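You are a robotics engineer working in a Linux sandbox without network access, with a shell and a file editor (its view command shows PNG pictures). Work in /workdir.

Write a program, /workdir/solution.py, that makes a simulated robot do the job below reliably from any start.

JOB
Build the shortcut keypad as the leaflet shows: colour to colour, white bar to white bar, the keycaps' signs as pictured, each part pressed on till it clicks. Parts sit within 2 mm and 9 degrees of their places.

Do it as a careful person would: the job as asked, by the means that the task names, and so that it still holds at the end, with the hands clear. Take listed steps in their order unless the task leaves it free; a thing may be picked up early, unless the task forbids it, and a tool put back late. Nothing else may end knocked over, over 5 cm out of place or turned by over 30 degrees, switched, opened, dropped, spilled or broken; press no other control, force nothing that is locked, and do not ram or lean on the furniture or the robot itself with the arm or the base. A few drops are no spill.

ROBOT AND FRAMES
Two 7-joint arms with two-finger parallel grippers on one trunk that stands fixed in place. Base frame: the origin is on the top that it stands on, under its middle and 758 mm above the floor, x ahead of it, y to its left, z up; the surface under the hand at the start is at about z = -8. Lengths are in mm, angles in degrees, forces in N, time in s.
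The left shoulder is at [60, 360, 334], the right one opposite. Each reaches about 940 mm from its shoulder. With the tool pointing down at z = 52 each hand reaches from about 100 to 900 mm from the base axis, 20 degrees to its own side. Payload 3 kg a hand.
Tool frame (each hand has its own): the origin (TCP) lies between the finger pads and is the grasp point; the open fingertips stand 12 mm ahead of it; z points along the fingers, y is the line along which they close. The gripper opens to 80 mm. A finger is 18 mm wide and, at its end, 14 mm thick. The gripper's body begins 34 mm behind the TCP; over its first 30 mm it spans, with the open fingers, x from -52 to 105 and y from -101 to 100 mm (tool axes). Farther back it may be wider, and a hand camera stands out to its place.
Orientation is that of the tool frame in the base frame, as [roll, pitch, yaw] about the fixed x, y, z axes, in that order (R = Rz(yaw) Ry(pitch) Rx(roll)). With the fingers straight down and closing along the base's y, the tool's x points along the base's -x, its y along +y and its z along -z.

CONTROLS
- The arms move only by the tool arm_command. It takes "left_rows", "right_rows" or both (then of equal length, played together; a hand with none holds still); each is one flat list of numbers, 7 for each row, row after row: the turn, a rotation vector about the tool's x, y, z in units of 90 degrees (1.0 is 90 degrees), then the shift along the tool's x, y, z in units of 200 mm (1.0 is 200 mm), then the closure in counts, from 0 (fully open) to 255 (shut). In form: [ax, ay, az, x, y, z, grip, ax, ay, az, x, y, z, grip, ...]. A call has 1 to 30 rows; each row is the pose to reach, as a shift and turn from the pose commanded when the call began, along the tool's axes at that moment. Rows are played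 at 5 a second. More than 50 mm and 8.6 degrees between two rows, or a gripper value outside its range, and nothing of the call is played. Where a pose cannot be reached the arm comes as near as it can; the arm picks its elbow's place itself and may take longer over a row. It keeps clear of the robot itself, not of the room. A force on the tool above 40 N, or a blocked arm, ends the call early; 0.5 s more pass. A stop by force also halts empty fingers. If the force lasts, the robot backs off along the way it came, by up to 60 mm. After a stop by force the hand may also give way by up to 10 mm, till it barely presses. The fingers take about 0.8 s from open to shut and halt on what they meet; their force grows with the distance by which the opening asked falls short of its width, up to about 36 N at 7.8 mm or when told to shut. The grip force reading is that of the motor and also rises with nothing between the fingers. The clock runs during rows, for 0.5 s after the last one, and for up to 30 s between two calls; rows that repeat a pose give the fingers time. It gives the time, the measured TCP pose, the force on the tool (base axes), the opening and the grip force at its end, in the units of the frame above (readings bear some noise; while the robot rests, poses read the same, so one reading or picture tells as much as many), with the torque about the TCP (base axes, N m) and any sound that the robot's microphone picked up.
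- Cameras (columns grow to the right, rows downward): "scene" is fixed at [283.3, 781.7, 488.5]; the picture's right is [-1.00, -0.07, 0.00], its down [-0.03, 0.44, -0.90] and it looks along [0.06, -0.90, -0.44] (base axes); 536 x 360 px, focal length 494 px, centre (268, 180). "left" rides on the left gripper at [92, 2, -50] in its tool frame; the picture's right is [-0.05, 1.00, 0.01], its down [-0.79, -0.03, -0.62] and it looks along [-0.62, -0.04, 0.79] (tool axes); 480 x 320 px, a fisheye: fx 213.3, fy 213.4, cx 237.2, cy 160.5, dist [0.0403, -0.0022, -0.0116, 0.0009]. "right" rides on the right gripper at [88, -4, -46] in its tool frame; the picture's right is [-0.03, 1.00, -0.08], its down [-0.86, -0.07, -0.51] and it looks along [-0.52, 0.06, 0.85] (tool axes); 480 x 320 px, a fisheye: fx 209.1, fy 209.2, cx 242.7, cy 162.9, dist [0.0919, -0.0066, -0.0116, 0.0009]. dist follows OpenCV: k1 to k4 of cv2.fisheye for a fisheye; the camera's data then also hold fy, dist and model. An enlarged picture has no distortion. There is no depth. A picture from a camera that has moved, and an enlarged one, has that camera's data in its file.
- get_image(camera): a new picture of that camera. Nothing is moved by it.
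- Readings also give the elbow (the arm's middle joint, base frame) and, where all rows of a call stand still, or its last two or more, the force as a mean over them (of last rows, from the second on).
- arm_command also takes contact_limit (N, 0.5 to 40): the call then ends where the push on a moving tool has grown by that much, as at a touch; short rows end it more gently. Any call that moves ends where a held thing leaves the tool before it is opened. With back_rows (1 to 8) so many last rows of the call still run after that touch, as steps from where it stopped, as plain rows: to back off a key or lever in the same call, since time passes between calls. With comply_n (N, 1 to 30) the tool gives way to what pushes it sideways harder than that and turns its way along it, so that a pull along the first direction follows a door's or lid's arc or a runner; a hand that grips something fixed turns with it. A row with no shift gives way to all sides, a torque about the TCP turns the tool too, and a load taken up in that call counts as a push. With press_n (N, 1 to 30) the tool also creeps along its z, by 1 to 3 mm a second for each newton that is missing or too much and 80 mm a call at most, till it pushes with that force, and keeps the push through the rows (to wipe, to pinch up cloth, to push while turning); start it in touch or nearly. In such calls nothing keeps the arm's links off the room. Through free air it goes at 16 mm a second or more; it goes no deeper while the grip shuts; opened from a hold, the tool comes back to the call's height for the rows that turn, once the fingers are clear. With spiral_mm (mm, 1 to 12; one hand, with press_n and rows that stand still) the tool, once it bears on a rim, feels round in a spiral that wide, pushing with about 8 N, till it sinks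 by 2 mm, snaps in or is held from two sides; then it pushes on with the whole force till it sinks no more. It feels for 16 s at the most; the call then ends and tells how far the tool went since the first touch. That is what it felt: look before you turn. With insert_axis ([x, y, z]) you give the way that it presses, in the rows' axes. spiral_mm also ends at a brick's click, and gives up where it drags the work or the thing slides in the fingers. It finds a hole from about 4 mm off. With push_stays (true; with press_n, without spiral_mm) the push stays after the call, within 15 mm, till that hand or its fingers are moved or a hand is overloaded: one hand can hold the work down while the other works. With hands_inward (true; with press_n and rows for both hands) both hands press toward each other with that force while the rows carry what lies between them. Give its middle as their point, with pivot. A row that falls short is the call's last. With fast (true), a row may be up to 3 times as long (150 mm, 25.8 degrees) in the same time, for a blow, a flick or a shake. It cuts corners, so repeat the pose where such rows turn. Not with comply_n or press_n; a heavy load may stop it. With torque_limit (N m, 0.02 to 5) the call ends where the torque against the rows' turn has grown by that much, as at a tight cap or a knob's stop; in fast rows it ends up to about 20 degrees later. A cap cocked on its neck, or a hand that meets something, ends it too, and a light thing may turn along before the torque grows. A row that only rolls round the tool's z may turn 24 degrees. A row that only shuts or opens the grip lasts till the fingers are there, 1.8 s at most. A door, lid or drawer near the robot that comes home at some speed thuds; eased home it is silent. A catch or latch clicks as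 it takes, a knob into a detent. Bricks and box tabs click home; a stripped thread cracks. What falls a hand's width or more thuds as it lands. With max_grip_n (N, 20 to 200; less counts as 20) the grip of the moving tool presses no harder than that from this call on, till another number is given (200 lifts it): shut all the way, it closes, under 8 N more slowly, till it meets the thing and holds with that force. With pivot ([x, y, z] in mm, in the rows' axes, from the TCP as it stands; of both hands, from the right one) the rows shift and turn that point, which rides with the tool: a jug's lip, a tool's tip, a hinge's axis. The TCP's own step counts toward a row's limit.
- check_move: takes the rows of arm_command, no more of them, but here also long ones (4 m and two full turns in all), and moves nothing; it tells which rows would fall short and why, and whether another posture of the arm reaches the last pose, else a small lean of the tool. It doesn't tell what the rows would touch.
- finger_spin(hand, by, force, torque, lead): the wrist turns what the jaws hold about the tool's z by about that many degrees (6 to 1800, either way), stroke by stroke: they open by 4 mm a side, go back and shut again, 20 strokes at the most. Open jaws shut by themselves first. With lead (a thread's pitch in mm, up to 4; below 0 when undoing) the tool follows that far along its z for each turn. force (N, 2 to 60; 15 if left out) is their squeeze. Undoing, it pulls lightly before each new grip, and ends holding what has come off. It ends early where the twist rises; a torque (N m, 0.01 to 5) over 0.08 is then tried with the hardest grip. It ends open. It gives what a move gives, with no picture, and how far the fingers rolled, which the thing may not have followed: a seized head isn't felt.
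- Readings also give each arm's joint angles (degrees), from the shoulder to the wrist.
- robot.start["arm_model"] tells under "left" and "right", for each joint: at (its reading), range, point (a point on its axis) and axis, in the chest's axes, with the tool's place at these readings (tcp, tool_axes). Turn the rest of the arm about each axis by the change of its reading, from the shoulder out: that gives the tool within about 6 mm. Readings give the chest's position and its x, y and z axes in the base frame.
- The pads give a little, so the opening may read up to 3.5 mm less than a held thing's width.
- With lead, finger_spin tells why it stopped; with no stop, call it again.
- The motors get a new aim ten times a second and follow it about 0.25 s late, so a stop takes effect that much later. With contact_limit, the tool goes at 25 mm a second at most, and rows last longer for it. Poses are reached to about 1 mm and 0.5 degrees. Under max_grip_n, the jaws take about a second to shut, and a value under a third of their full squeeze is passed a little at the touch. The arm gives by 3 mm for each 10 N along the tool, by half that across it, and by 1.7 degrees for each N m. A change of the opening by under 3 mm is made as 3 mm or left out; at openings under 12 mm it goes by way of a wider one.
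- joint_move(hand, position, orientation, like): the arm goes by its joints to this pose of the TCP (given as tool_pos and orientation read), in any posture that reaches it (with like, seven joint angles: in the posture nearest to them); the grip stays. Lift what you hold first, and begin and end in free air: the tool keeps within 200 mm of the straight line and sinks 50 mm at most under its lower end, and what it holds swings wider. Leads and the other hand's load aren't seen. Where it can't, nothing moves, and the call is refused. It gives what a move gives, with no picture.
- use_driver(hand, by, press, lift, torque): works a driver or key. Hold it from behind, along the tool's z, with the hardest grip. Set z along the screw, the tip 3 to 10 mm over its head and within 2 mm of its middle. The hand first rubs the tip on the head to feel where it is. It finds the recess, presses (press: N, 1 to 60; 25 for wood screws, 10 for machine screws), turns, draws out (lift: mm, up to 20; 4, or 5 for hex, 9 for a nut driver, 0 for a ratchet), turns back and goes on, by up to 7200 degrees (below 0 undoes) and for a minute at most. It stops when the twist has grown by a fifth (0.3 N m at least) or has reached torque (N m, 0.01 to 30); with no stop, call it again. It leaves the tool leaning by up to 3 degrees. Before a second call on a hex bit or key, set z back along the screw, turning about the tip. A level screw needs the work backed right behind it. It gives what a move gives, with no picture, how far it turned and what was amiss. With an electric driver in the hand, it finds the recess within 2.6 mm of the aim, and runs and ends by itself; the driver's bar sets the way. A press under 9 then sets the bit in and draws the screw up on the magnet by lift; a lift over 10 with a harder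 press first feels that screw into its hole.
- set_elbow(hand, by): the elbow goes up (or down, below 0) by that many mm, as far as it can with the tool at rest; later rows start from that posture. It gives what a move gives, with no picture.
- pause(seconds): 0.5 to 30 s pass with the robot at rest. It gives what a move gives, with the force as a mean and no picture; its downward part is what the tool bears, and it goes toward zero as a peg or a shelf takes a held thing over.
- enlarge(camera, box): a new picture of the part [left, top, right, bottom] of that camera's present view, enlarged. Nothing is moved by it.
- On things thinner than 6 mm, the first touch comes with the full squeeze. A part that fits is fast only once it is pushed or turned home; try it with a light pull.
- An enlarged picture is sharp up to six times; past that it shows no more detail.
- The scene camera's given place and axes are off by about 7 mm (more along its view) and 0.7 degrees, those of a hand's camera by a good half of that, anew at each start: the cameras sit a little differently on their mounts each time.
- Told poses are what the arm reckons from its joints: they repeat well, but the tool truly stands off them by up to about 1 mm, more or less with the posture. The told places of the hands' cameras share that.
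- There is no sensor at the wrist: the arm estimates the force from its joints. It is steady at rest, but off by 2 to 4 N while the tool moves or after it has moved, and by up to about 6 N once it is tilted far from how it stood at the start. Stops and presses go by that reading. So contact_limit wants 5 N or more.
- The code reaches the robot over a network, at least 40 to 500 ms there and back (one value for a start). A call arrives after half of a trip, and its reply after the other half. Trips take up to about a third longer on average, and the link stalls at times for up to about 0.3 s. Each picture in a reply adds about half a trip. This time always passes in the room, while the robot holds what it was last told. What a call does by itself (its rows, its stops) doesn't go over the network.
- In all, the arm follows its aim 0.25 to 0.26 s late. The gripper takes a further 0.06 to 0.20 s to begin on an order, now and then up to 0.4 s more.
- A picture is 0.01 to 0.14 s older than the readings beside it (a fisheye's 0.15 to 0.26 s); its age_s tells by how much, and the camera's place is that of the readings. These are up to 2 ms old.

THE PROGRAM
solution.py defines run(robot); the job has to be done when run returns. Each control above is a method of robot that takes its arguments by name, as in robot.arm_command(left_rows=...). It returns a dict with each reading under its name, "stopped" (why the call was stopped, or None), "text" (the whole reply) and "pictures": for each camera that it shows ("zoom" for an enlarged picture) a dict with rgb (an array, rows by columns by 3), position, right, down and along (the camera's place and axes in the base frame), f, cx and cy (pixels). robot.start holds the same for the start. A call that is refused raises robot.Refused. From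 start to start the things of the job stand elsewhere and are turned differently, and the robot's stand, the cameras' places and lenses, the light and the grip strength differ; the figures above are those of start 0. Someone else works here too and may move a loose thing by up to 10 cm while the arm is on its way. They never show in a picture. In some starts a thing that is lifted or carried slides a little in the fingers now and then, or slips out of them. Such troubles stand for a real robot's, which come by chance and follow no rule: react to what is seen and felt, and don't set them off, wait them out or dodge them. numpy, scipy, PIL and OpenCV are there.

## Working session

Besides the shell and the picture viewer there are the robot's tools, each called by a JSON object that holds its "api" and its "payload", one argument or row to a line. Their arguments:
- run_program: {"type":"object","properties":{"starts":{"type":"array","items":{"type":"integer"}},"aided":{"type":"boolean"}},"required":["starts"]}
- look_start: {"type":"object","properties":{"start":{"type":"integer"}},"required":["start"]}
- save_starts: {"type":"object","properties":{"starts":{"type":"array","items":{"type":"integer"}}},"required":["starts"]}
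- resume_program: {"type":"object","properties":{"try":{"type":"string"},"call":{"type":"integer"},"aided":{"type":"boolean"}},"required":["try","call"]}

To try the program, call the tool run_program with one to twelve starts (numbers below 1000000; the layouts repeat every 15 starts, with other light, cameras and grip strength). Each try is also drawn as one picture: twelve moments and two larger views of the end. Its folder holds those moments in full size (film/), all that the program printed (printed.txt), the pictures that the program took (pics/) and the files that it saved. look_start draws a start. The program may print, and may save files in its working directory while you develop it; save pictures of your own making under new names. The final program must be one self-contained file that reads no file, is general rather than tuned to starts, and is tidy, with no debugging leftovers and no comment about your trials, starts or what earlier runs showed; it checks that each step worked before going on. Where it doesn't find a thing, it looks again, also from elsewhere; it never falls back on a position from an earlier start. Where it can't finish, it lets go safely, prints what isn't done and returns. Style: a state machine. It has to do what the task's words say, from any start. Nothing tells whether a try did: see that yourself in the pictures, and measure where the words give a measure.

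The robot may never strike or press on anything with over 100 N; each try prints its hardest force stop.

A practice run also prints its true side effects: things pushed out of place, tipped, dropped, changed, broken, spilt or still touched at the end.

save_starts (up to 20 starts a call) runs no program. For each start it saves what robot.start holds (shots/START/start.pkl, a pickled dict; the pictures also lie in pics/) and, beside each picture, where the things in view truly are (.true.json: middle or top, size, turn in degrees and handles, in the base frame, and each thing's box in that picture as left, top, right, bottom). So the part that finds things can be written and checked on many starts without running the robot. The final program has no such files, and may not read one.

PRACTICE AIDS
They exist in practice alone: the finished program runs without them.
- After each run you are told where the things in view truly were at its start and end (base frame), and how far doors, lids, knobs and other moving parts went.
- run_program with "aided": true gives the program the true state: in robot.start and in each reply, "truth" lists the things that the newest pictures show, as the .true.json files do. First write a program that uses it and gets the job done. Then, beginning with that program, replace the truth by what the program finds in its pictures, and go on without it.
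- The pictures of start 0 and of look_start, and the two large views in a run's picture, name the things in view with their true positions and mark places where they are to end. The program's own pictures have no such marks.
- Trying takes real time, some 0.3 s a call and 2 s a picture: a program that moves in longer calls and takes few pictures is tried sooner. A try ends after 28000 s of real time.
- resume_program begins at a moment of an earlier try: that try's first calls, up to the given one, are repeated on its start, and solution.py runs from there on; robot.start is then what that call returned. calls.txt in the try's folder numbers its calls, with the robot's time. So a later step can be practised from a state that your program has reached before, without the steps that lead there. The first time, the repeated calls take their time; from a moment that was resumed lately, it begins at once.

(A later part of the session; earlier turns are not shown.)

{"api": "run_program", "payload": {
  "starts": [45,46,53,54,55,56,57,58,59]
}}

```text
start 45: the program ran to its end; ended at 419 s after 388 calls; force stops 0; side effects: none; picture: runs/031_start45/film.png
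truly, at the start (base frame, mm): keypad case middle [241.0, 143.0, 8.0], turned -107.0 degrees; red key switch middle [150.0, -74.0, 23.0], turned -109.0 degrees; red keycap middle [281.0, -14.0, 21.0], turned -119.0 degrees; green key switch middle [193.0, -131.0, 23.0], turned 162.0 degrees; green keycap middle [155.0, -26.0, 21.0], turned -110.0 degrees; yellow key switch middle [260.0, -55.0, 23.0], turned 73.0 degrees; yellow keycap middle [202.0, -90.0, 21.0], turned -6.0 degrees; blue key switch middle [132.0, -131.0, 23.0], turned 36.0 degrees; blue keycap middle [236.0, -111.0, 21.0], turned -83.0 degrees; orange key switch middle [168.0, 9.0, 23.0], turned 7.0 degrees; orange keycap middle [206.0, -48.0, 21.0], turned -53.0 degrees; purple key switch middle [223.0, -13.0, 23.0], turned 19.0 degrees; purple keycap middle [251.0, -152.0, 21.0], turned -170.0 degrees; volume knob middle [132.0, -166.0, 23.0], turned 83.0 degrees; volume knob middle [176.0, -199.0, 23.0], turned -13.0 degrees; display middle [242.0, -206.0, 22.0], turned 84.0 degrees
truly, at the end (base frame, mm): keypad case middle [242.0, 141.0, 8.0], turned -106.0 degrees; red key switch middle [261.0, 191.0, 14.0], turned -106.0 degrees; red keycap middle [281.0, -14.0, 21.0], turned -119.0 degrees; green key switch middle [252.0, 161.0, 14.0], turned -106.0 degrees; green keycap middle [155.0, -27.0, 21.0], turned -110.0 degrees; yellow key switch middle [243.0, 131.0, 14.0], turned -105.0 degrees; yellow keycap middle [202.0, -90.0, 21.0], turned -6.0 degrees; blue key switch middle [259.0, -59.0, 23.0], turned -30.0 degrees; blue keycap middle [236.0, -111.0, 21.0], turned -83.0 degrees; orange key switch middle [212.0, 172.0, 14.0], turned -106.0 degrees; orange keycap middle [206.0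, -48.0, 21.0], turned -53.0 degrees; purple key switch middle [204.0, 142.0, 14.0], turned -106.0 degrees; purple keycap middle [251.0, -152.0, 21.0], turned -170.0 degrees; volume knob middle [132.0, -166.0, 23.0], turned 83.0 degrees; volume knob middle [176.0, -199.0, 23.0], turned -13.0 degrees; display middle [290.0, 150.0, 13.0], turned -106.0 degrees
[305] Setback in change_arm: the arm fell short of its pose
[364] Setback in grip: the way down to the blue switch is blocked
[388] Not fitted: blue switch, yellow keycap, green keycap, red keycap, purple keycap, orange keycap, blue keycap, knob, knob
['calibrate', 'survey', 'calibrate', 'set_down:blue switch'] pics 103 real 354

start 46: the program ran to its end; ended at 779 s after 827 calls; force stops 0; side effects: none; picture: runs/031_start46/film.png
truly, at the start (base frame, mm): keypad case middle [321.0, -156.0, 6.0], turned 20.0 degrees; red key switch middle [341.0, -360.0, 21.0], turned 16.0 degrees; red keycap middle [396.0, -362.0, 19.0], turned -97.0 degrees; green key switch middle [354.0, -411.0, 21.0], turned -8.0 degrees; green keycap middle [343.0, -321.0, 19.0], turned 154.0 degrees; yellow key switch middle [385.0, -315.0, 21.0], turned 143.0 degrees; yellow keycap middle [332.0, -452.0, 19.0], turned 9.0 degrees; blue key switch middle [415.0, -388.0, 21.0], turned 40.0 degrees; blue keycap middle [432.0, -417.0, 19.0], turned 1.0 degrees; orange key switch middle [382.0, -431.0, 21.0], turned 39.0 degrees; orange keycap middle [289.0, -376.0, 19.0], turned -13.0 degrees; purple key switch middle [285.0, -345.0, 21.0], turned 8.0 degrees; purple keycap middle [319.0, -399.0, 19.0], turned -16.0 degrees; volume knob middle [316.0, -510.0, 21.0], turned 77.0 degrees; volume knob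 middle [394.0, -488.0, 21.0], turned 37.0 degrees; display middle [432.0, -472.0, 21.0], turned 107.0 degrees
truly, at the end (base frame, mm): keypad case middle [319.0, -160.0, 6.0], turned 19.0 degrees; red key switch middle [269.0, -174.0, 13.0], turned 20.0 degrees; red keycap middle [269.0, -174.0, 22.0], turned 20.0 degrees; green key switch middle [298.0, -164.0, 13.0], turned 19.0 degrees; green keycap middle [298.0, -164.0, 22.0], turned 19.0 degrees; yellow key switch middle [327.0, -153.0, 13.0], turned 20.0 degrees; yellow keycap middle [327.0, -153.0, 22.0], turned 20.0 degrees; blue key switch middle [282.0, -212.0, 13.0], turned 20.0 degrees; blue keycap middle [282.0, -212.0, 22.0], turned -161.0 degrees; orange key switch middle [311.0, -202.0, 13.0], turned 19.0 degrees; orange keycap middle [311.0, -202.0, 22.0], turned 18.0 degrees; purple key switch middle [340.0, -191.0, 13.0], turned 19.0 degrees; purple keycap middle [340.0, -191.0, 22.0], turned 20.0 degrees; volume knob middle [376.0, -169.0, 20.0], turned -174.0 degrees; volume knob middle [357.0, -116.0, 20.0], turned 87.0 degrees; display middle [284.0, -126.0, 11.0], turned 19.0 degrees
[259] Setback in change_arm: no way leads there
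[430] Setback in align: the case is not where it was
[827] The keypad is built.
['calibrate', 'survey', 'calibrate', 'set_down:blue switch', 'find_case', 'survey', 'survey', 'survey', 'survey'] pics 277 real 664

start 53: the program ran to its end; ended at 948 s after 762 calls; force stops 0; side effects: none; picture: runs/031_start53/film.png
truly, at the start (base frame, mm): keypad case middle [333.0, 96.0, 8.0], turned 19.0 degrees; red key switch middle [216.0, -218.0, 23.0], turned -14.0 degrees; red keycap middle [315.0, -116.0, 21.0], turned -61.0 degrees; green key switch middle [247.0, -200.0, 23.0], turned 131.0 degrees; green keycap middle [220.0, -168.0, 21.0], turned 148.0 degrees; yellow key switch middle [278.0, -130.0, 23.0], turned -50.0 degrees; yellow keycap middle [255.0, -245.0, 21.0], turned 22.0 degrees; blue key switch middle [245.0, -49.0, 23.0], turned 166.0 degrees; blue keycap middle [318.0, -155.0, 21.0], turned -47.0 degrees; orange key switch middle [265.0, -97.0, 23.0], turned -34.0 degrees; orange keycap middle [237.0, -80.0, 21.0], turned 86.0 degrees; purple key switch middle [311.0, -76.0, 23.0], turned 21.0 degrees; purple keycap middle [224.0, -133.0, 21.0], turned -41.0 degrees; volume knob middle [356.0, -82.0, 23.0], turned -59.0 degrees; volume knob middle [329.0, -196.0, 23.0], turned -121.0 degrees; display middle [305.0, -244.0, 23.0], turned 76.0 degrees
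truly, at the end (base frame, mm): keypad case middle [333.0, 97.0, 8.0], turned 19.0 degrees; red key switch middle [283.0, 84.0, 14.0], turned 19.0 degrees; red keycap middle [283.0, 84.0, 24.0], turned -161.0 degrees; green key switch middle [312.0, 93.0, 14.0], turned 19.0 degrees; green keycap middle [312.0, 93.0, 24.0], turned 19.0 degrees; yellow key switch middle [340.0, 103.0, 14.0], turned 19.0 degrees; yellow keycap middle [340.0, 103.0, 24.0], turned 19.0 degrees; blue keycap middle [296.0, 46.0, 24.0], turned 19.0 degrees; orange keycap middle [325.0, 56.0, 24.0], turned 109.0 degrees; purple keycap middle [353.0, 66.0, 24.0], turned 19.0 degrees; volume knob middle [388.0, 88.0, 22.0], turned -71.0 degrees; volume knob middle [371.0, 140.0, 22.0], turned -132.0 degrees; display middle [299.0, 130.0, 13.0], turned 19.0 degrees; keypad leaflet middle [524.0, -60.0, 133.0], turned -102.0 degrees; keypad parts board middle [274.0, -149.0, 7.0], turned -104.0 degrees; laptop lid middle [403.0, 392.0, 8.0], turned to -0.0 degrees (shut 0.0, open 110.0)
truly, parts that move: laptop lid turns from 0 (shut) to 110 (open) degrees: -0 at the start, -0 to -0 on the way, -0 at the end
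[302] Setback in grip: the way down to the blue switch is blocked
[525] Setback in carry: the blue keycap is not seen in the fingers
[551] Setback in align: the blue keycap is not seen in the fingers
[576] Setback in align: the blue keycap is not seen in the fingers
[601] Setback in align: the blue keycap is not seen in the fingers
[627] Setback in align: the blue keycap is not seen in the fingers
[762] The keypad is built.
['calibrate', 'survey', 'set_down:blue switch', 'set_down:blue keycap', 'set_down:blue keycap', 'set_down:blue keycap', 'set_down:blue keycap', 'set_down:blue keycap', 'survey'] pics 219 real 784

start 54: the program ran to its end; ended at 392 s after 326 calls; force stops 0; side effects: none; picture: runs/031_start54/film.png
truly, at the start (base frame, mm): keypad case middle [212.0, 258.0, 7.0], turned -162.0 degrees; red key switch middle [296.0, 113.0, 22.0], turned -158.0 degrees; red keycap middle [292.0, -15.0, 20.0], turned 76.0 degrees; green key switch middle [247.0, 81.0, 22.0], turned -86.0 degrees; green keycap middle [238.0, 111.0, 20.0], turned -167.0 degrees; yellow key switch middle [235.0, -31.0, 22.0], turned -134.0 degrees; yellow keycap middle [304.0, 27.0, 20.0], turned 106.0 degrees; blue key switch middle [174.0, 13.0, 22.0], turned -176.0 degrees; blue keycap middle [249.0, -72.0, 20.0], turned 11.0 degrees; orange key switch middle [247.0, 30.0, 22.0], turned 43.0 degrees; orange keycap middle [196.0, 115.0, 20.0], turned 155.0 degrees; purple key switch middle [301.0, 63.0, 22.0], turned 82.0 degrees; purple keycap middle [181.0, -19.0, 20.0], turned 23.0 degrees; volume knob middle [190.0, -49.0, 22.0], turned -128.0 degrees; volume knob middle [186.0, 79.0, 22.0], turned -169.0 degrees; display middle [293.0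, -63.0, 22.0], turned 92.0 degrees
truly, at the end (base frame, mm): keypad case middle [219.0, 257.0, 7.0], turned -162.0 degrees; red key switch middle [271.0, 270.0, 13.0], turned -162.0 degrees; red keycap middle [292.0, -15.0, 20.0], turned 76.0 degrees; green key switch middle [241.0, 260.0, 13.0], turned -162.0 degrees; green keycap middle [238.0, 111.0, 20.0], turned -167.0 degrees; yellow key switch middle [211.0, 250.0, 13.0], turned -162.0 degrees; yellow keycap middle [304.0, 27.0, 20.0], turned 106.0 degrees; blue key switch middle [174.0, 13.0, 22.0], turned -176.0 degrees; blue keycap middle [249.0, -72.0, 20.0], turned 11.0 degrees; orange key switch middle [247.0, 30.0, 22.0], turned 43.0 degrees; orange keycap middle [196.0, 115.0, 20.0], turned 155.0 degrees; purple key switch middle [227.0, 70.0, 22.0], turned 149.0 degrees; purple keycap middle [181.0, -19.0, 20.0], turned 23.0 degrees; volume knob middle [190.0, -49.0, 22.0], turned -128.0 degrees; volume knob middle [186.0, 79.0, 22.0], turned -169.0 degrees; display middle [254.0, 221.0, 12.0], turned -162.0 degrees
[113] Setback in align: the display does not stay in line
[326] Not fitted: purple switch, orange switch, blue switch, yellow keycap, green keycap, red keycap, purple keycap, orange keycap, blue keycap, knob, knob
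['calibrate', 'survey', 'set_down:display', 'set_down:purple switch'] pics 73 real 342

start 55: the program ran to its end; ended at 423 s after 574 calls; force stops 1, the hardest at 40 N; side effects: none; picture: runs/031_start55/film.png
truly, at the start (base frame, mm): keypad case middle [248.0, 107.0, 10.0], turned -1.0 degrees; red key switch middle [340.0, -54.0, 24.0], turned 53.0 degrees; red keycap middle [206.0, -82.0, 23.0], turned -54.0 degrees; green key switch middle [271.0, -91.0, 24.0], turned 126.0 degrees; green keycap middle [234.0, 5.0, 23.0], turned -122.0 degrees; yellow key switch middle [326.0, -148.0, 24.0], turned -100.0 degrees; yellow keycap middle [283.0, -57.0, 23.0], turned 98.0 degrees; blue key switch middle [203.0, -120.0, 24.0], turned -163.0 degrees; blue keycap middle [241.0, -149.0, 23.0], turned -41.0 degrees; orange key switch middle [347.0, -23.0, 24.0], turned -109.0 degrees; orange keycap middle [230.0, -51.0, 23.0], turned 88.0 degrees; purple key switch middle [296.0, 5.0, 24.0], turned -132.0 degrees; purple keycap middle [324.0, -90.0, 23.0], turned 172.0 degrees; volume knob middle [181.0, -172.0, 25.0], turned -25.0 degrees; volume knob middle [236.0, -184.0, 25.0], turned -33.0 degrees; display middle [307.0, -189.0, 24.0], turned 79.0 degrees
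truly, at the end (base frame, mm): keypad case middle [248.0, 107.0, 10.0], turned -1.0 degrees; red keycap middle [209.0, -80.0, 23.0], turned -52.0 degrees; green key switch middle [227.0, 112.0, 16.0], turned -1.0 degrees; green keycap middle [234.0, 5.0, 23.0], turned -122.0 degrees; yellow key switch middle [257.0, 111.0, 16.0], turned -1.0 degrees; yellow keycap middle [283.0, -57.0, 23.0], turned 98.0 degrees; blue key switch middle [123.0, -177.0, 2.0], turned -127.0 degrees; blue keycap middle [241.0, -149.0, 23.0], turned -41.0 degrees; orange key switch middle [226.0, 72.0, 16.0], turned -1.0 degrees; orange keycap middle [230.0, -51.0, 23.0], turned 88.0 degrees; purple key switch middle [256.0, 71.0, 16.0], turned -1.0 degrees; purple keycap middle [324.0, -90.0, 23.0], turned 172.0 degrees; volume knob middle [181.0, -172.0, 25.0], turned -25.0 degrees; volume knob middle [236.0, -184.0, 25.0], turned -33.0 degrees; display middle [228.0, 151.0, 15.0], turned -2.0 degrees; keypad parts board middle [270.0, -95.0, 8.0], turned -101.0 degrees
[280] Setback in carry: stopped in row 6 (left hand): the held thing left the tool; the commanded pose is now the measured one
[574] Not fitted: blue switch, yellow keycap, green keycap, red keycap, purple keycap, orange keycap, blue keycap, knob, knob
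['calibrate', 'survey', 'survey', 'survey', 'survey', 'survey', 'survey', 'survey', 'survey', 'survey', 'survey', 'survey', 'survey', 'survey', 'survey', 'survey'] pics 239 real 401

start 56: the program ran to its end; ended at 840 s after 751 calls; force stops 3, the hardest at 66 N; side effects: none; picture: runs/031_start56/film.png
truly, at the start (base frame, mm): keypad case middle [277.0, 193.0, 7.0], turned 136.0 degrees; red key switch middle [240.0, 36.0, 21.0], turned 97.0 degrees; red keycap middle [303.0, -62.0, 19.0], turned 130.0 degrees; green key switch middle [285.0, 6.0, 21.0], turned 76.0 degrees; green keycap middle [320.0, 21.0, 19.0], turned 177.0 degrees; yellow key switch middle [271.0, -73.0, 21.0], turned 164.0 degrees; yellow keycap middle [339.0, 58.0, 19.0], turned -133.0 degrees; blue key switch middle [367.0, -7.0, 21.0], turned -113.0 degrees; blue keycap middle [249.0, -12.0, 19.0], turned 107.0 degrees; orange key switch middle [269.0, -38.0, 21.0], turned -171.0 degrees; orange keycap middle [311.0, -23.0, 19.0], turned -81.0 degrees; purple key switch middle [269.0, 50.0, 21.0], turned -107.0 degrees; purple keycap middle [354.0, -52.0, 19.0], turned 173.0 degrees; volume knob middle [286.0, -119.0, 21.0], turned 135.0 degrees; volume knob middle [323.0, -98.0, 21.0], turned -4.0 degrees; display middle [363.0, -101.0, 21.0], turned 109.0 degrees
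truly, at the end (base frame, mm): keypad case middle [275.0, 191.0, 7.0], turned 135.0 degrees; red key switch middle [308.0, 154.0, 13.0], turned 135.0 degrees; red keycap middle [308.0, 154.0, 22.0], turned 46.0 degrees; green key switch middle [287.0, 174.0, 13.0], turned 135.0 degrees; green keycap middle [287.0, 174.0, 22.0], turned 133.0 degrees; yellow key switch middle [266.0, 195.0, 13.0], turned 135.0 degrees; yellow keycap middle [266.0, 195.0, 22.0], turned -45.0 degrees; blue key switch middle [335.0, 181.0, 13.0], turned 135.0 degrees; blue keycap middle [335.0, 181.0, 22.0], turned -45.0 degrees; orange key switch middle [314.0, 202.0, 13.0], turned 135.0 degrees; orange keycap middle [314.0, 202.0, 22.0], turned -135.0 degrees; purple key switch middle [293.0, 223.0, 13.0], turned 135.0 degrees; purple keycap middle [293.0, 223.0, 22.0], turned -135.0 degrees; volume knob middle [259.0, 244.0, 20.0], turned -180.0 degrees; volume knob middle [221.0, 206.0, 20.0], turned 42.0 degrees; display middle [260.0, 148.0, 12.0], turned 135.0 degrees
[589] Setback in approach: the orange keycap is not where it was
[751] The keypad is built.
['calibrate', 'survey', 'set_down:red switch', 'push:red switch', 'push:orange switch', 'push:blue switch', 'push:green keycap', 'survey'] pics 181 real 776

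start 57: the program ran to its end; ended at 917 s after 763 calls; force stops 0; side effects: none; picture: runs/031_start57/film.png
truly, at the start (base frame, mm): keypad case middle [259.0, 300.0, 15.0], turned 136.0 degrees; red key switch middle [187.0, 59.0, 29.0], turned 83.0 degrees; red keycap middle [197.0, -61.0, 27.0], turned -114.0 degrees; green key switch middle [290.0, 138.0, 29.0], turned -69.0 degrees; green keycap middle [267.0, 15.0, 27.0], turned 8.0 degrees; yellow key switch middle [194.0, 122.0, 29.0], turned -11.0 degrees; yellow keycap middle [309.0, 33.0, 27.0], turned 46.0 degrees; blue key switch middle [294.0, 100.0, 29.0], turned 0.0 degrees; blue keycap middle [302.0, 69.0, 27.0], turned 99.0 degrees; orange key switch middle [245.0, 101.0, 29.0], turned 115.0 degrees; orange keycap middle [248.0, 60.0, 27.0], turned 162.0 degrees; purple key switch middle [204.0, -2.0, 29.0], turned -126.0 degrees; purple keycap middle [238.0, 134.0, 27.0], turned 139.0 degrees; volume knob middle [186.0, 92.0, 30.0], turned -166.0 degrees; volume knob middle [267.0, -42.0, 30.0], turned 1.0 degrees; display middle [321.0, -32.0, 29.0], turned 78.0 degrees
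truly, at the end (base frame, mm): keypad case middle [286.0, 297.0, 15.0], turned 137.0 degrees; red key switch middle [322.0, 259.0, 21.0], turned 137.0 degrees; red keycap middle [322.0, 259.0, 30.0], turned 138.0 degrees; green key switch middle [299.0, 280.0, 21.0], turned 137.0 degrees; green keycap middle [299.0, 280.0, 30.0], turned 137.0 degrees; yellow key switch middle [277.0, 301.0, 21.0], turned 137.0 degrees; yellow keycap middle [277.0, 301.0, 30.0], turned 137.0 degrees; blue key switch middle [350.0, 289.0, 21.0], turned 137.0 degrees; blue keycap middle [350.0, 289.0, 30.0], turned -43.0 degrees; orange key switch middle [327.0, 310.0, 21.0], turned 137.0 degrees; orange keycap middle [327.0, 310.0, 30.0], turned 47.0 degrees; purple keycap middle [304.0, 331.0, 30.0], turned 137.0 degrees; volume knob middle [229.0, 311.0, 29.0], turned -118.0 degrees; volume knob middle [267.0, 352.0, 29.0], turned 138.0 degrees; display middle [272.0, 251.0, 20.0], turned 137.0 degrees; laptop lid middle [249.0, 594.0, 14.0], turned to -0.0 degrees (shut 0.0, open 110.0)
truly, parts that move: laptop lid turns from 0 (shut) to 110 (open) degrees: -0 at the start, -0 to -0 on the way, -0 at the end
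[763] Setback in finish: no view from above is in reach
[763] The keypad is built.
['calibrate', 'survey', 'push:red keycap', 'push:knob', 'survey'] pics 196 real 787

start 58: the program ran to its end; ended at 700 s after 666 calls; force stops 0; side effects: none; picture: runs/031_start58/film.png
truly, at the start (base frame, mm): keypad case middle [325.0, 126.0, 10.0], turned 5.0 degrees; red key switch middle [324.0, -64.0, 25.0], turned 121.0 degrees; red keycap middle [263.0, -1.0, 23.0], turned 163.0 degrees; green key switch middle [211.0, -117.0, 25.0], turned -33.0 degrees; green keycap middle [274.0, -81.0, 23.0], turned 42.0 degrees; yellow key switch middle [334.0, -14.0, 25.0], turned 24.0 degrees; yellow keycap middle [261.0, -42.0, 23.0], turned 167.0 degrees; blue key switch middle [216.0, -63.0, 25.0], turned -107.0 degrees; blue keycap middle [223.0, -20.0, 23.0], turned -133.0 degrees; orange key switch middle [313.0, -105.0, 25.0], turned 43.0 degrees; orange keycap middle [266.0, -116.0, 23.0], turned 68.0 degrees; purple key switch middle [209.0, 18.0, 25.0], turned 178.0 degrees; purple keycap middle [331.0, 21.0, 23.0], turned 21.0 degrees; volume knob middle [210.0, -153.0, 25.0], turned -170.0 degrees; volume knob middle [279.0, -160.0, 25.0], turned -137.0 degrees; display middle [340.0, -146.0, 25.0], turned 92.0 degrees
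truly, at the end (base frame, mm): keypad case middle [324.0, 129.0, 10.0], turned 4.0 degrees; red key switch middle [271.0, 129.0, 16.0], turned 4.0 degrees; red keycap middle [271.0, 129.0, 26.0], turned 4.0 degrees; green key switch middle [302.0, 131.0, 16.0], turned 5.0 degrees; green keycap middle [302.0, 131.0, 26.0], turned 4.0 degrees; yellow key switch middle [333.0, 133.0, 16.0], turned 4.0 degrees; yellow keycap middle [333.0, 133.0, 26.0], turned -175.0 degrees; blue key switch middle [274.0, 88.0, 16.0], turned 5.0 degrees; blue keycap middle [274.0, 88.0, 26.0], turned -176.0 degrees; orange keycap middle [305.0, 90.0, 26.0], turned 95.0 degrees; purple keycap middle [337.0, 92.0, 26.0], turned 4.0 degrees; volume knob middle [373.0, 162.0, 24.0], turned -105.0 degrees; volume knob middle [378.0, 105.0, 24.0], turned 17.0 degrees; display middle [299.0, 171.0, 15.0], turned 4.0 degrees; keypad leaflet middle [515.0, -45.0, 131.0], turned -102.0 degrees; keypad parts board middle [265.0, -74.0, 9.0], turned -89.0 degrees
[393] Setback in approach: the red keycap is not where it was
[523] Setback in approach: the knob is not where it was
[666] The keypad is built.
['calibrate', 'survey', 'push:purple switch', 'survey', 'survey', 'survey', 'push:knob'] pics 224 real 609

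start 59: the program ran to its end; ended at 592 s after 566 calls; force stops 0; side effects: none; picture: runs/031_start59/film.png
truly, at the start (base frame, mm): keypad case middle [187.0, 101.0, 11.0], turned -95.0 degrees; red key switch middle [200.0, -109.0, 26.0], turned 106.0 degrees; red keycap middle [293.0, -72.0, 24.0], turned 115.0 degrees; green key switch middle [182.0, -79.0, 26.0], turned -54.0 degrees; green keycap middle [244.0, -127.0, 24.0], turned -102.0 degrees; yellow key switch middle [192.0, -26.0, 26.0], turned 83.0 degrees; yellow keycap middle [286.0, -173.0, 24.0], turned -53.0 degrees; blue key switch middle [256.0, -81.0, 26.0], turned 135.0 degrees; blue keycap middle [298.0, -129.0, 24.0], turned 145.0 degrees; orange key switch middle [239.0, -46.0, 26.0], turned 5.0 degrees; orange keycap middle [312.0, -30.0, 24.0], turned -32.0 degrees; purple key switch middle [162.0, -175.0, 26.0], turned -89.0 degrees; purple keycap middle [229.0, -157.0, 24.0], turned 93.0 degrees; volume knob middle [203.0, -230.0, 27.0], turned -64.0 degrees; display middle [280.0, -220.0, 26.0], turned 84.0 degrees; desk lamp middle [353.0, -522.0, 223.0], turned -130.0 degrees
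truly, at the end (base frame, mm): keypad case middle [186.0, 101.0, 11.0], turned -95.0 degrees; red key switch middle [195.0, 153.0, 18.0], turned -95.0 degrees; red keycap middle [293.0, -72.0, 24.0], turned 115.0 degrees; green key switch middle [192.0, 122.0, 18.0], turned -95.0 degrees; green keycap middle [244.0, -127.0, 24.0], turned -102.0 degrees; yellow key switch middle [189.0, 91.0, 18.0], turned -95.0 degrees; yellow keycap middle [286.0, -173.0, 24.0], turned -53.0 degrees; blue key switch middle [256.0, -81.0, 26.0], turned 135.0 degrees; blue keycap middle [298.0, -129.0, 24.0], turned 145.0 degrees; orange key switch middle [150.0, 126.0, 18.0], turned -95.0 degrees; orange keycap middle [312.0, -30.0, 24.0], turned -32.0 degrees; purple key switch middle [148.0, 95.0, 18.0], turned -95.0 degrees; purple keycap middle [229.0, -157.0, 24.0], turned 93.0 degrees; volume knob middle [153.0, -216.0, 27.0], turned 120.0 degrees; volume knob middle [203.0, -230.0, 27.0], turned -64.0 degrees; display middle [232.0, 118.0, 16.0], turned -95.0 degrees
truly, parts that move: laptop lid turns from 0 (shut) to 110 (open) degrees: -0 at the start, -0 to -0 on the way, -0 at the end; wide desk drawer slides from 0 (shut) to 340 (open) mm: 0 at the start, 0 to 0 on the way, 0 at the end
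[324] Setback in choose: there is no safe way to take the blue switch
[332] Setback in choose: there is no safe way to take the blue switch
[566] Not fitted: blue switch, yellow keycap, green keycap, red keycap, purple keycap, orange keycap, blue keycap, knob, knob
['calibrate', 'survey', 'calibrate', 'survey', 'survey', 'survey', 'survey', 'survey', 'survey', 'survey', 'survey', 'survey', 'survey', 'survey', 'survey'] pics 210 real 505
```

```bash
cd /workdir && ls && wc -l src/*.py && cat sm.sh lg.sh mk.sh && ./sm.sh runs/031*
```

```text
__pycache__
ba.py
cal13.npy
cal13.pkl
dev.py
e.py
exp1.py
exp2.py
k1.py
lg.sh
lib0.py
m1.py
m2.py
meas.py
meas_case.py
mk.sh
mont.py
off.py
pics
pm.py
rect.py
rp.py
runs
shots
sm.sh
solution.py
src
src_023
start0
sub.py
survey.py
t1.py
t10.py
t11.py
t12.py
t13.py
t14.py
t15.py
t2.py
t3.py
t4.py
t5.py
t6.py
t7.py
t8.py
t9.py
tab.py
v
views13.pkl
x1.py
x2.py
x3.py
   84 src/a_geom.py
   80 src/b_shape.py
  109 src/c_kit.py
  215 src/d_fit.py
  104 src/e_spot.py
  198 src/f_arm.py
  197 src/g_bench.py
  187 src/h_plan.py
  472 src/i_job.py
 1646 total
#!/bin/bash
# one-line-ish summary per run folder
for d in "$@"; do echo "--- $d"; grep -hE "CAL|TOUCH" $d/log.txt | sed -e 's/  */ /g' | cut -c1-70 | tr '\n' ' '; echo
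echo -n " cost:"; grep PLAN $d/log.txt | awk '{printf " %s",$3}'; echo
echo -n " stand:"; grep STAND $d/log.txt | sed -e 's/\[.*//' | awk '{printf " %s",$NF}'; echo " | spirals $(grep -c spiral_mm $d/log.txt) snaps $(grep -c 'heard: snap' $d/log.txt) short $(grep -c 'check:' $d/log.txt)"
grep -hE "passed its limit|left the tool|thud" $d/log.txt | sed -e 's/  */ /g' | cut -c1-190 | head -5
done
#!/bin/bash
# lg.sh run from to  : log lines between call numbers
awk -v a=$2 -v b=$3 '{ if (match($0,/^ +#[0-9]+/)) {s=substr($0,RSTART,RLENGTH); sub(/ +#/,"",s); n=s+0} else if ($1=="==") n=$4+0; if (n>=a && n<=b) print }' runs/$1*/log.txt | sed -e 's/  */ /g' | cut -c1-${4:-190}
#!/bin/sh
cd /workdir; if [ "$1" = final ]; then cat src/[a-z]_*.py > solution.py; else cat src/[a-z]_*.py dev.py $1 > solution.py; fi; python -m py_compile solution.py && wc -l solution.py
--- runs/031_start45
 CAL 6 [ 1.73 -2.7 -6.59][ 0.7 0.1 -0.4] 1.0109696195232483 11.6970835  TOUCH -0.1 11.6  TOUCH 0.24 11.6  CAL 6 [ 5.01 -4.99 0.51][-0. 0. -0.2] 1.0120170100601737 11.600000000 
 cost: 0.0 0.0 0.0 0.3 0.3 0.0 0.8 4.1 4.8 5.9 5.9 5.9 6.5 6.5 6.6 7.1 7.2 7.2 1.2 3.6
 stand: 0.17 -0.22 -0.26 0.72 -0.01 0.09 | spirals 0 snaps 6 short 21
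--- runs/031_start46
 CAL 6 [ 1.8 -1.11 -5.9 ][ 0.1 -0. 0.2] 0.9865249390203312 10.04110572  TOUCH 0.56 10.6  TOUCH 0.35 10.6  CAL 6 [-0.38 0.92 -7.02][ 0.1 -0.3 -0. ] 0.9884170176718876 10.600000 
 cost: 0.0 0.0 0.0 0.4 0.6 0.3 0.7 1.0 7.3 7.3 7.3 7.3 7.3 7.7 1.7 6.0 0.0 3.1 0.1 0.0 0.1 0.0 0.0 0.7 0.0 0.0 0.0 0.0 0.0 0.0 0.0 0.0 0.1 0.1 0.4 0.6 0.0
 stand: 0.02 -0.02 -0.11 -0.01 -0.01 -0.09 -0.1 -0.16 0.02 -0.24 -0.18 0.07 -0.13 -0.37 -0.29 | spirals 0 snaps 15 short 37
--- runs/031_start53
 CAL 6 [ 1.02 -1.99 4.68][ 0. -0.3 -0.4] 0.973414037754544 12.51841357  TOUCH -0.32 12.2 
 cost: 1.0 0.0 2.5 0.0 0.2 0.1 0.0 3.0 0.0 0.0 0.0 0.0 0.0 0.0 0.0 0.0 0.0 0.0 0.0 0.0 0.1 0.1
 stand: -0.21 -0.24 -0.0 0.06 -0.34 -0.13 -0.09 0.11 0.09 0.2 -0.12 0.22 0.07 0.13 -0.07 | spirals 0 snaps 15 short 1
--- runs/031_start54
 CAL 6 [-3.68 2.34 1.53][0.5 0.3 0.4] 1.0223854964274877 15.7062869090  TOUCH -4.0 11.71 
 cost: 47.6 16.4 0.0 0.1 0.0 0.1 16.9 18.7 20.2 17.1 19.0 23.0 24.2 24.3 25.5 28.8 29.1 30.6 31.0 35.0 36.1 36.2
 stand: -0.06 0.05 -0.14 -0.37 | spirals 0 snaps 4 short 21
--- runs/031_start55
 CAL 6 [ 1.95 -2.78 -0.65][ 0.2 0.1 -0.1] 0.9870185513349803 13.775550  TOUCH -0.28 13.5 
 cost: 0.0 0.0 0.0 0.0 0.0 0.0 0.0 0.0 0.3
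 stand: -0.04 -0.1 0.01 0.07 0.27 -0.13 | spirals 0 snaps 6 short 0
 #261 3r [225.5, 71.5, 25.2] F [-1.6, 0.8, 1.4] gap 13.7 ['heard: snap', 'stopped in row 1 (left hand): the force on the tool passed its limit at 40 N (the readings are from after the ']
 #280 28r [202.1, -77.4, 57.9] F [-1.4, -0.1, 1.1] gap 11.8 ['stopped in row 6 (left hand): the held thing left the tool; the commanded pose is now the measured one']
!! Setback in carry: stopped in row 6 (left hand): the held thing left the tool; the commanded pose is now the measured one
--- runs/031_start56
 CAL 6 [ 0.27 -2.5 -1.35][ 0.3 0.3 -0.1] 0.9571602899231095 10.0548595  TOUCH 0.75 10.8 
 cost: 0.7 0.0 0.0 3.2 0.2 0.0 0.7 7.2 0.0 0.1 0.1 0.0 0.1 0.1 0.1 0.0 0.0
 stand: 0.02 -0.06 -0.02 1.03 -0.04 0.07 0.95 0.04 1.04 -0.0 0.12 1.31 0.15 0.22 0.19 0.15 0.26 0.19 0.31 | spirals 0 snaps 15 short 0
 #141 4r [267.5, 196.3, 22.4] F [0.1, -0.2, 0.5] gap 13.2 ['heard: snap', 'stopped in row 3 (right hand): the force on the tool passed its limit at 66 N (the readings are from after the']
 #370 10r [315.5, 202.6, 24.1] F [-1.2, -0.2, 1.0] gap 13.2 ['stopped in row 3 (right hand): the force on the tool passed its limit at 61 N (the readings are from after the']
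 #420 10r [336.2, 180.9, 24.1] F [-1.4, -0.4, 0.5] gap 13.2 ['stopped in row 6 (right hand): the force on the tool passed its limit at 50 N (the readings are from after the']
--- runs/031_start57
 CAL 6 [ 3.19 1.37 -3.74][0. 0.1 0.2] 1.0052308543189743 17.5520029139  TOUCH 0.95 18.5 
 cost: 0.0 0.0 0.9 0.3 0.9 0.3 4.9 0.0 0.0 0.1 1.0 0.1 0.1 0.2 0.9
 stand: 0.05 -0.01 -0.25 0.09 -0.09 -0.08 -0.03 0.13 0.26 1.29 0.06 0.03 0.07 -0.1 1.44 0.15 0.08 | spirals 0 snaps 15 short 51
--- runs/031_start58
 CAL 6 [-1.47 0.34 5.78][-0.1 -0. 0.3] 1.0114886467143436 13.659571879  TOUCH 0.34 14.0 
 cost: 48.3 1.0 0.0 0.0 1.6 0.0 1.7 0.3 0.0 0.0 0.0 0.1 0.0 0.0 0.0 1.1 0.0 0.5
 stand: 0.04 -0.24 0.04 -0.56 1.06 0.01 -0.05 -0.07 0.12 0.13 0.13 0.15 0.11 0.15 -0.01 1.12 0.16 | spirals 0 snaps 16 short 0
--- runs/031_start59
 CAL 6 [ 8.35 -0.76 6.82][0.2 0.1 0.1] 1.0157522198958107 15.408259576  TOUCH 0.39 15.8  TOUCH 0.62 15.8  CAL 6 [-3.32 -1.91 2.17][-0.3 -0.3 -0.2] 1.0147862006573456 15.8 
 cost: 4.9 0.1 0.0 0.7 6.0 0.0 0.0 0.4 0.6 1.4
 stand: -0.01 0.01 -0.07 0.05 -0.27 -0.27 | spirals 0 snaps 7 short 5
```

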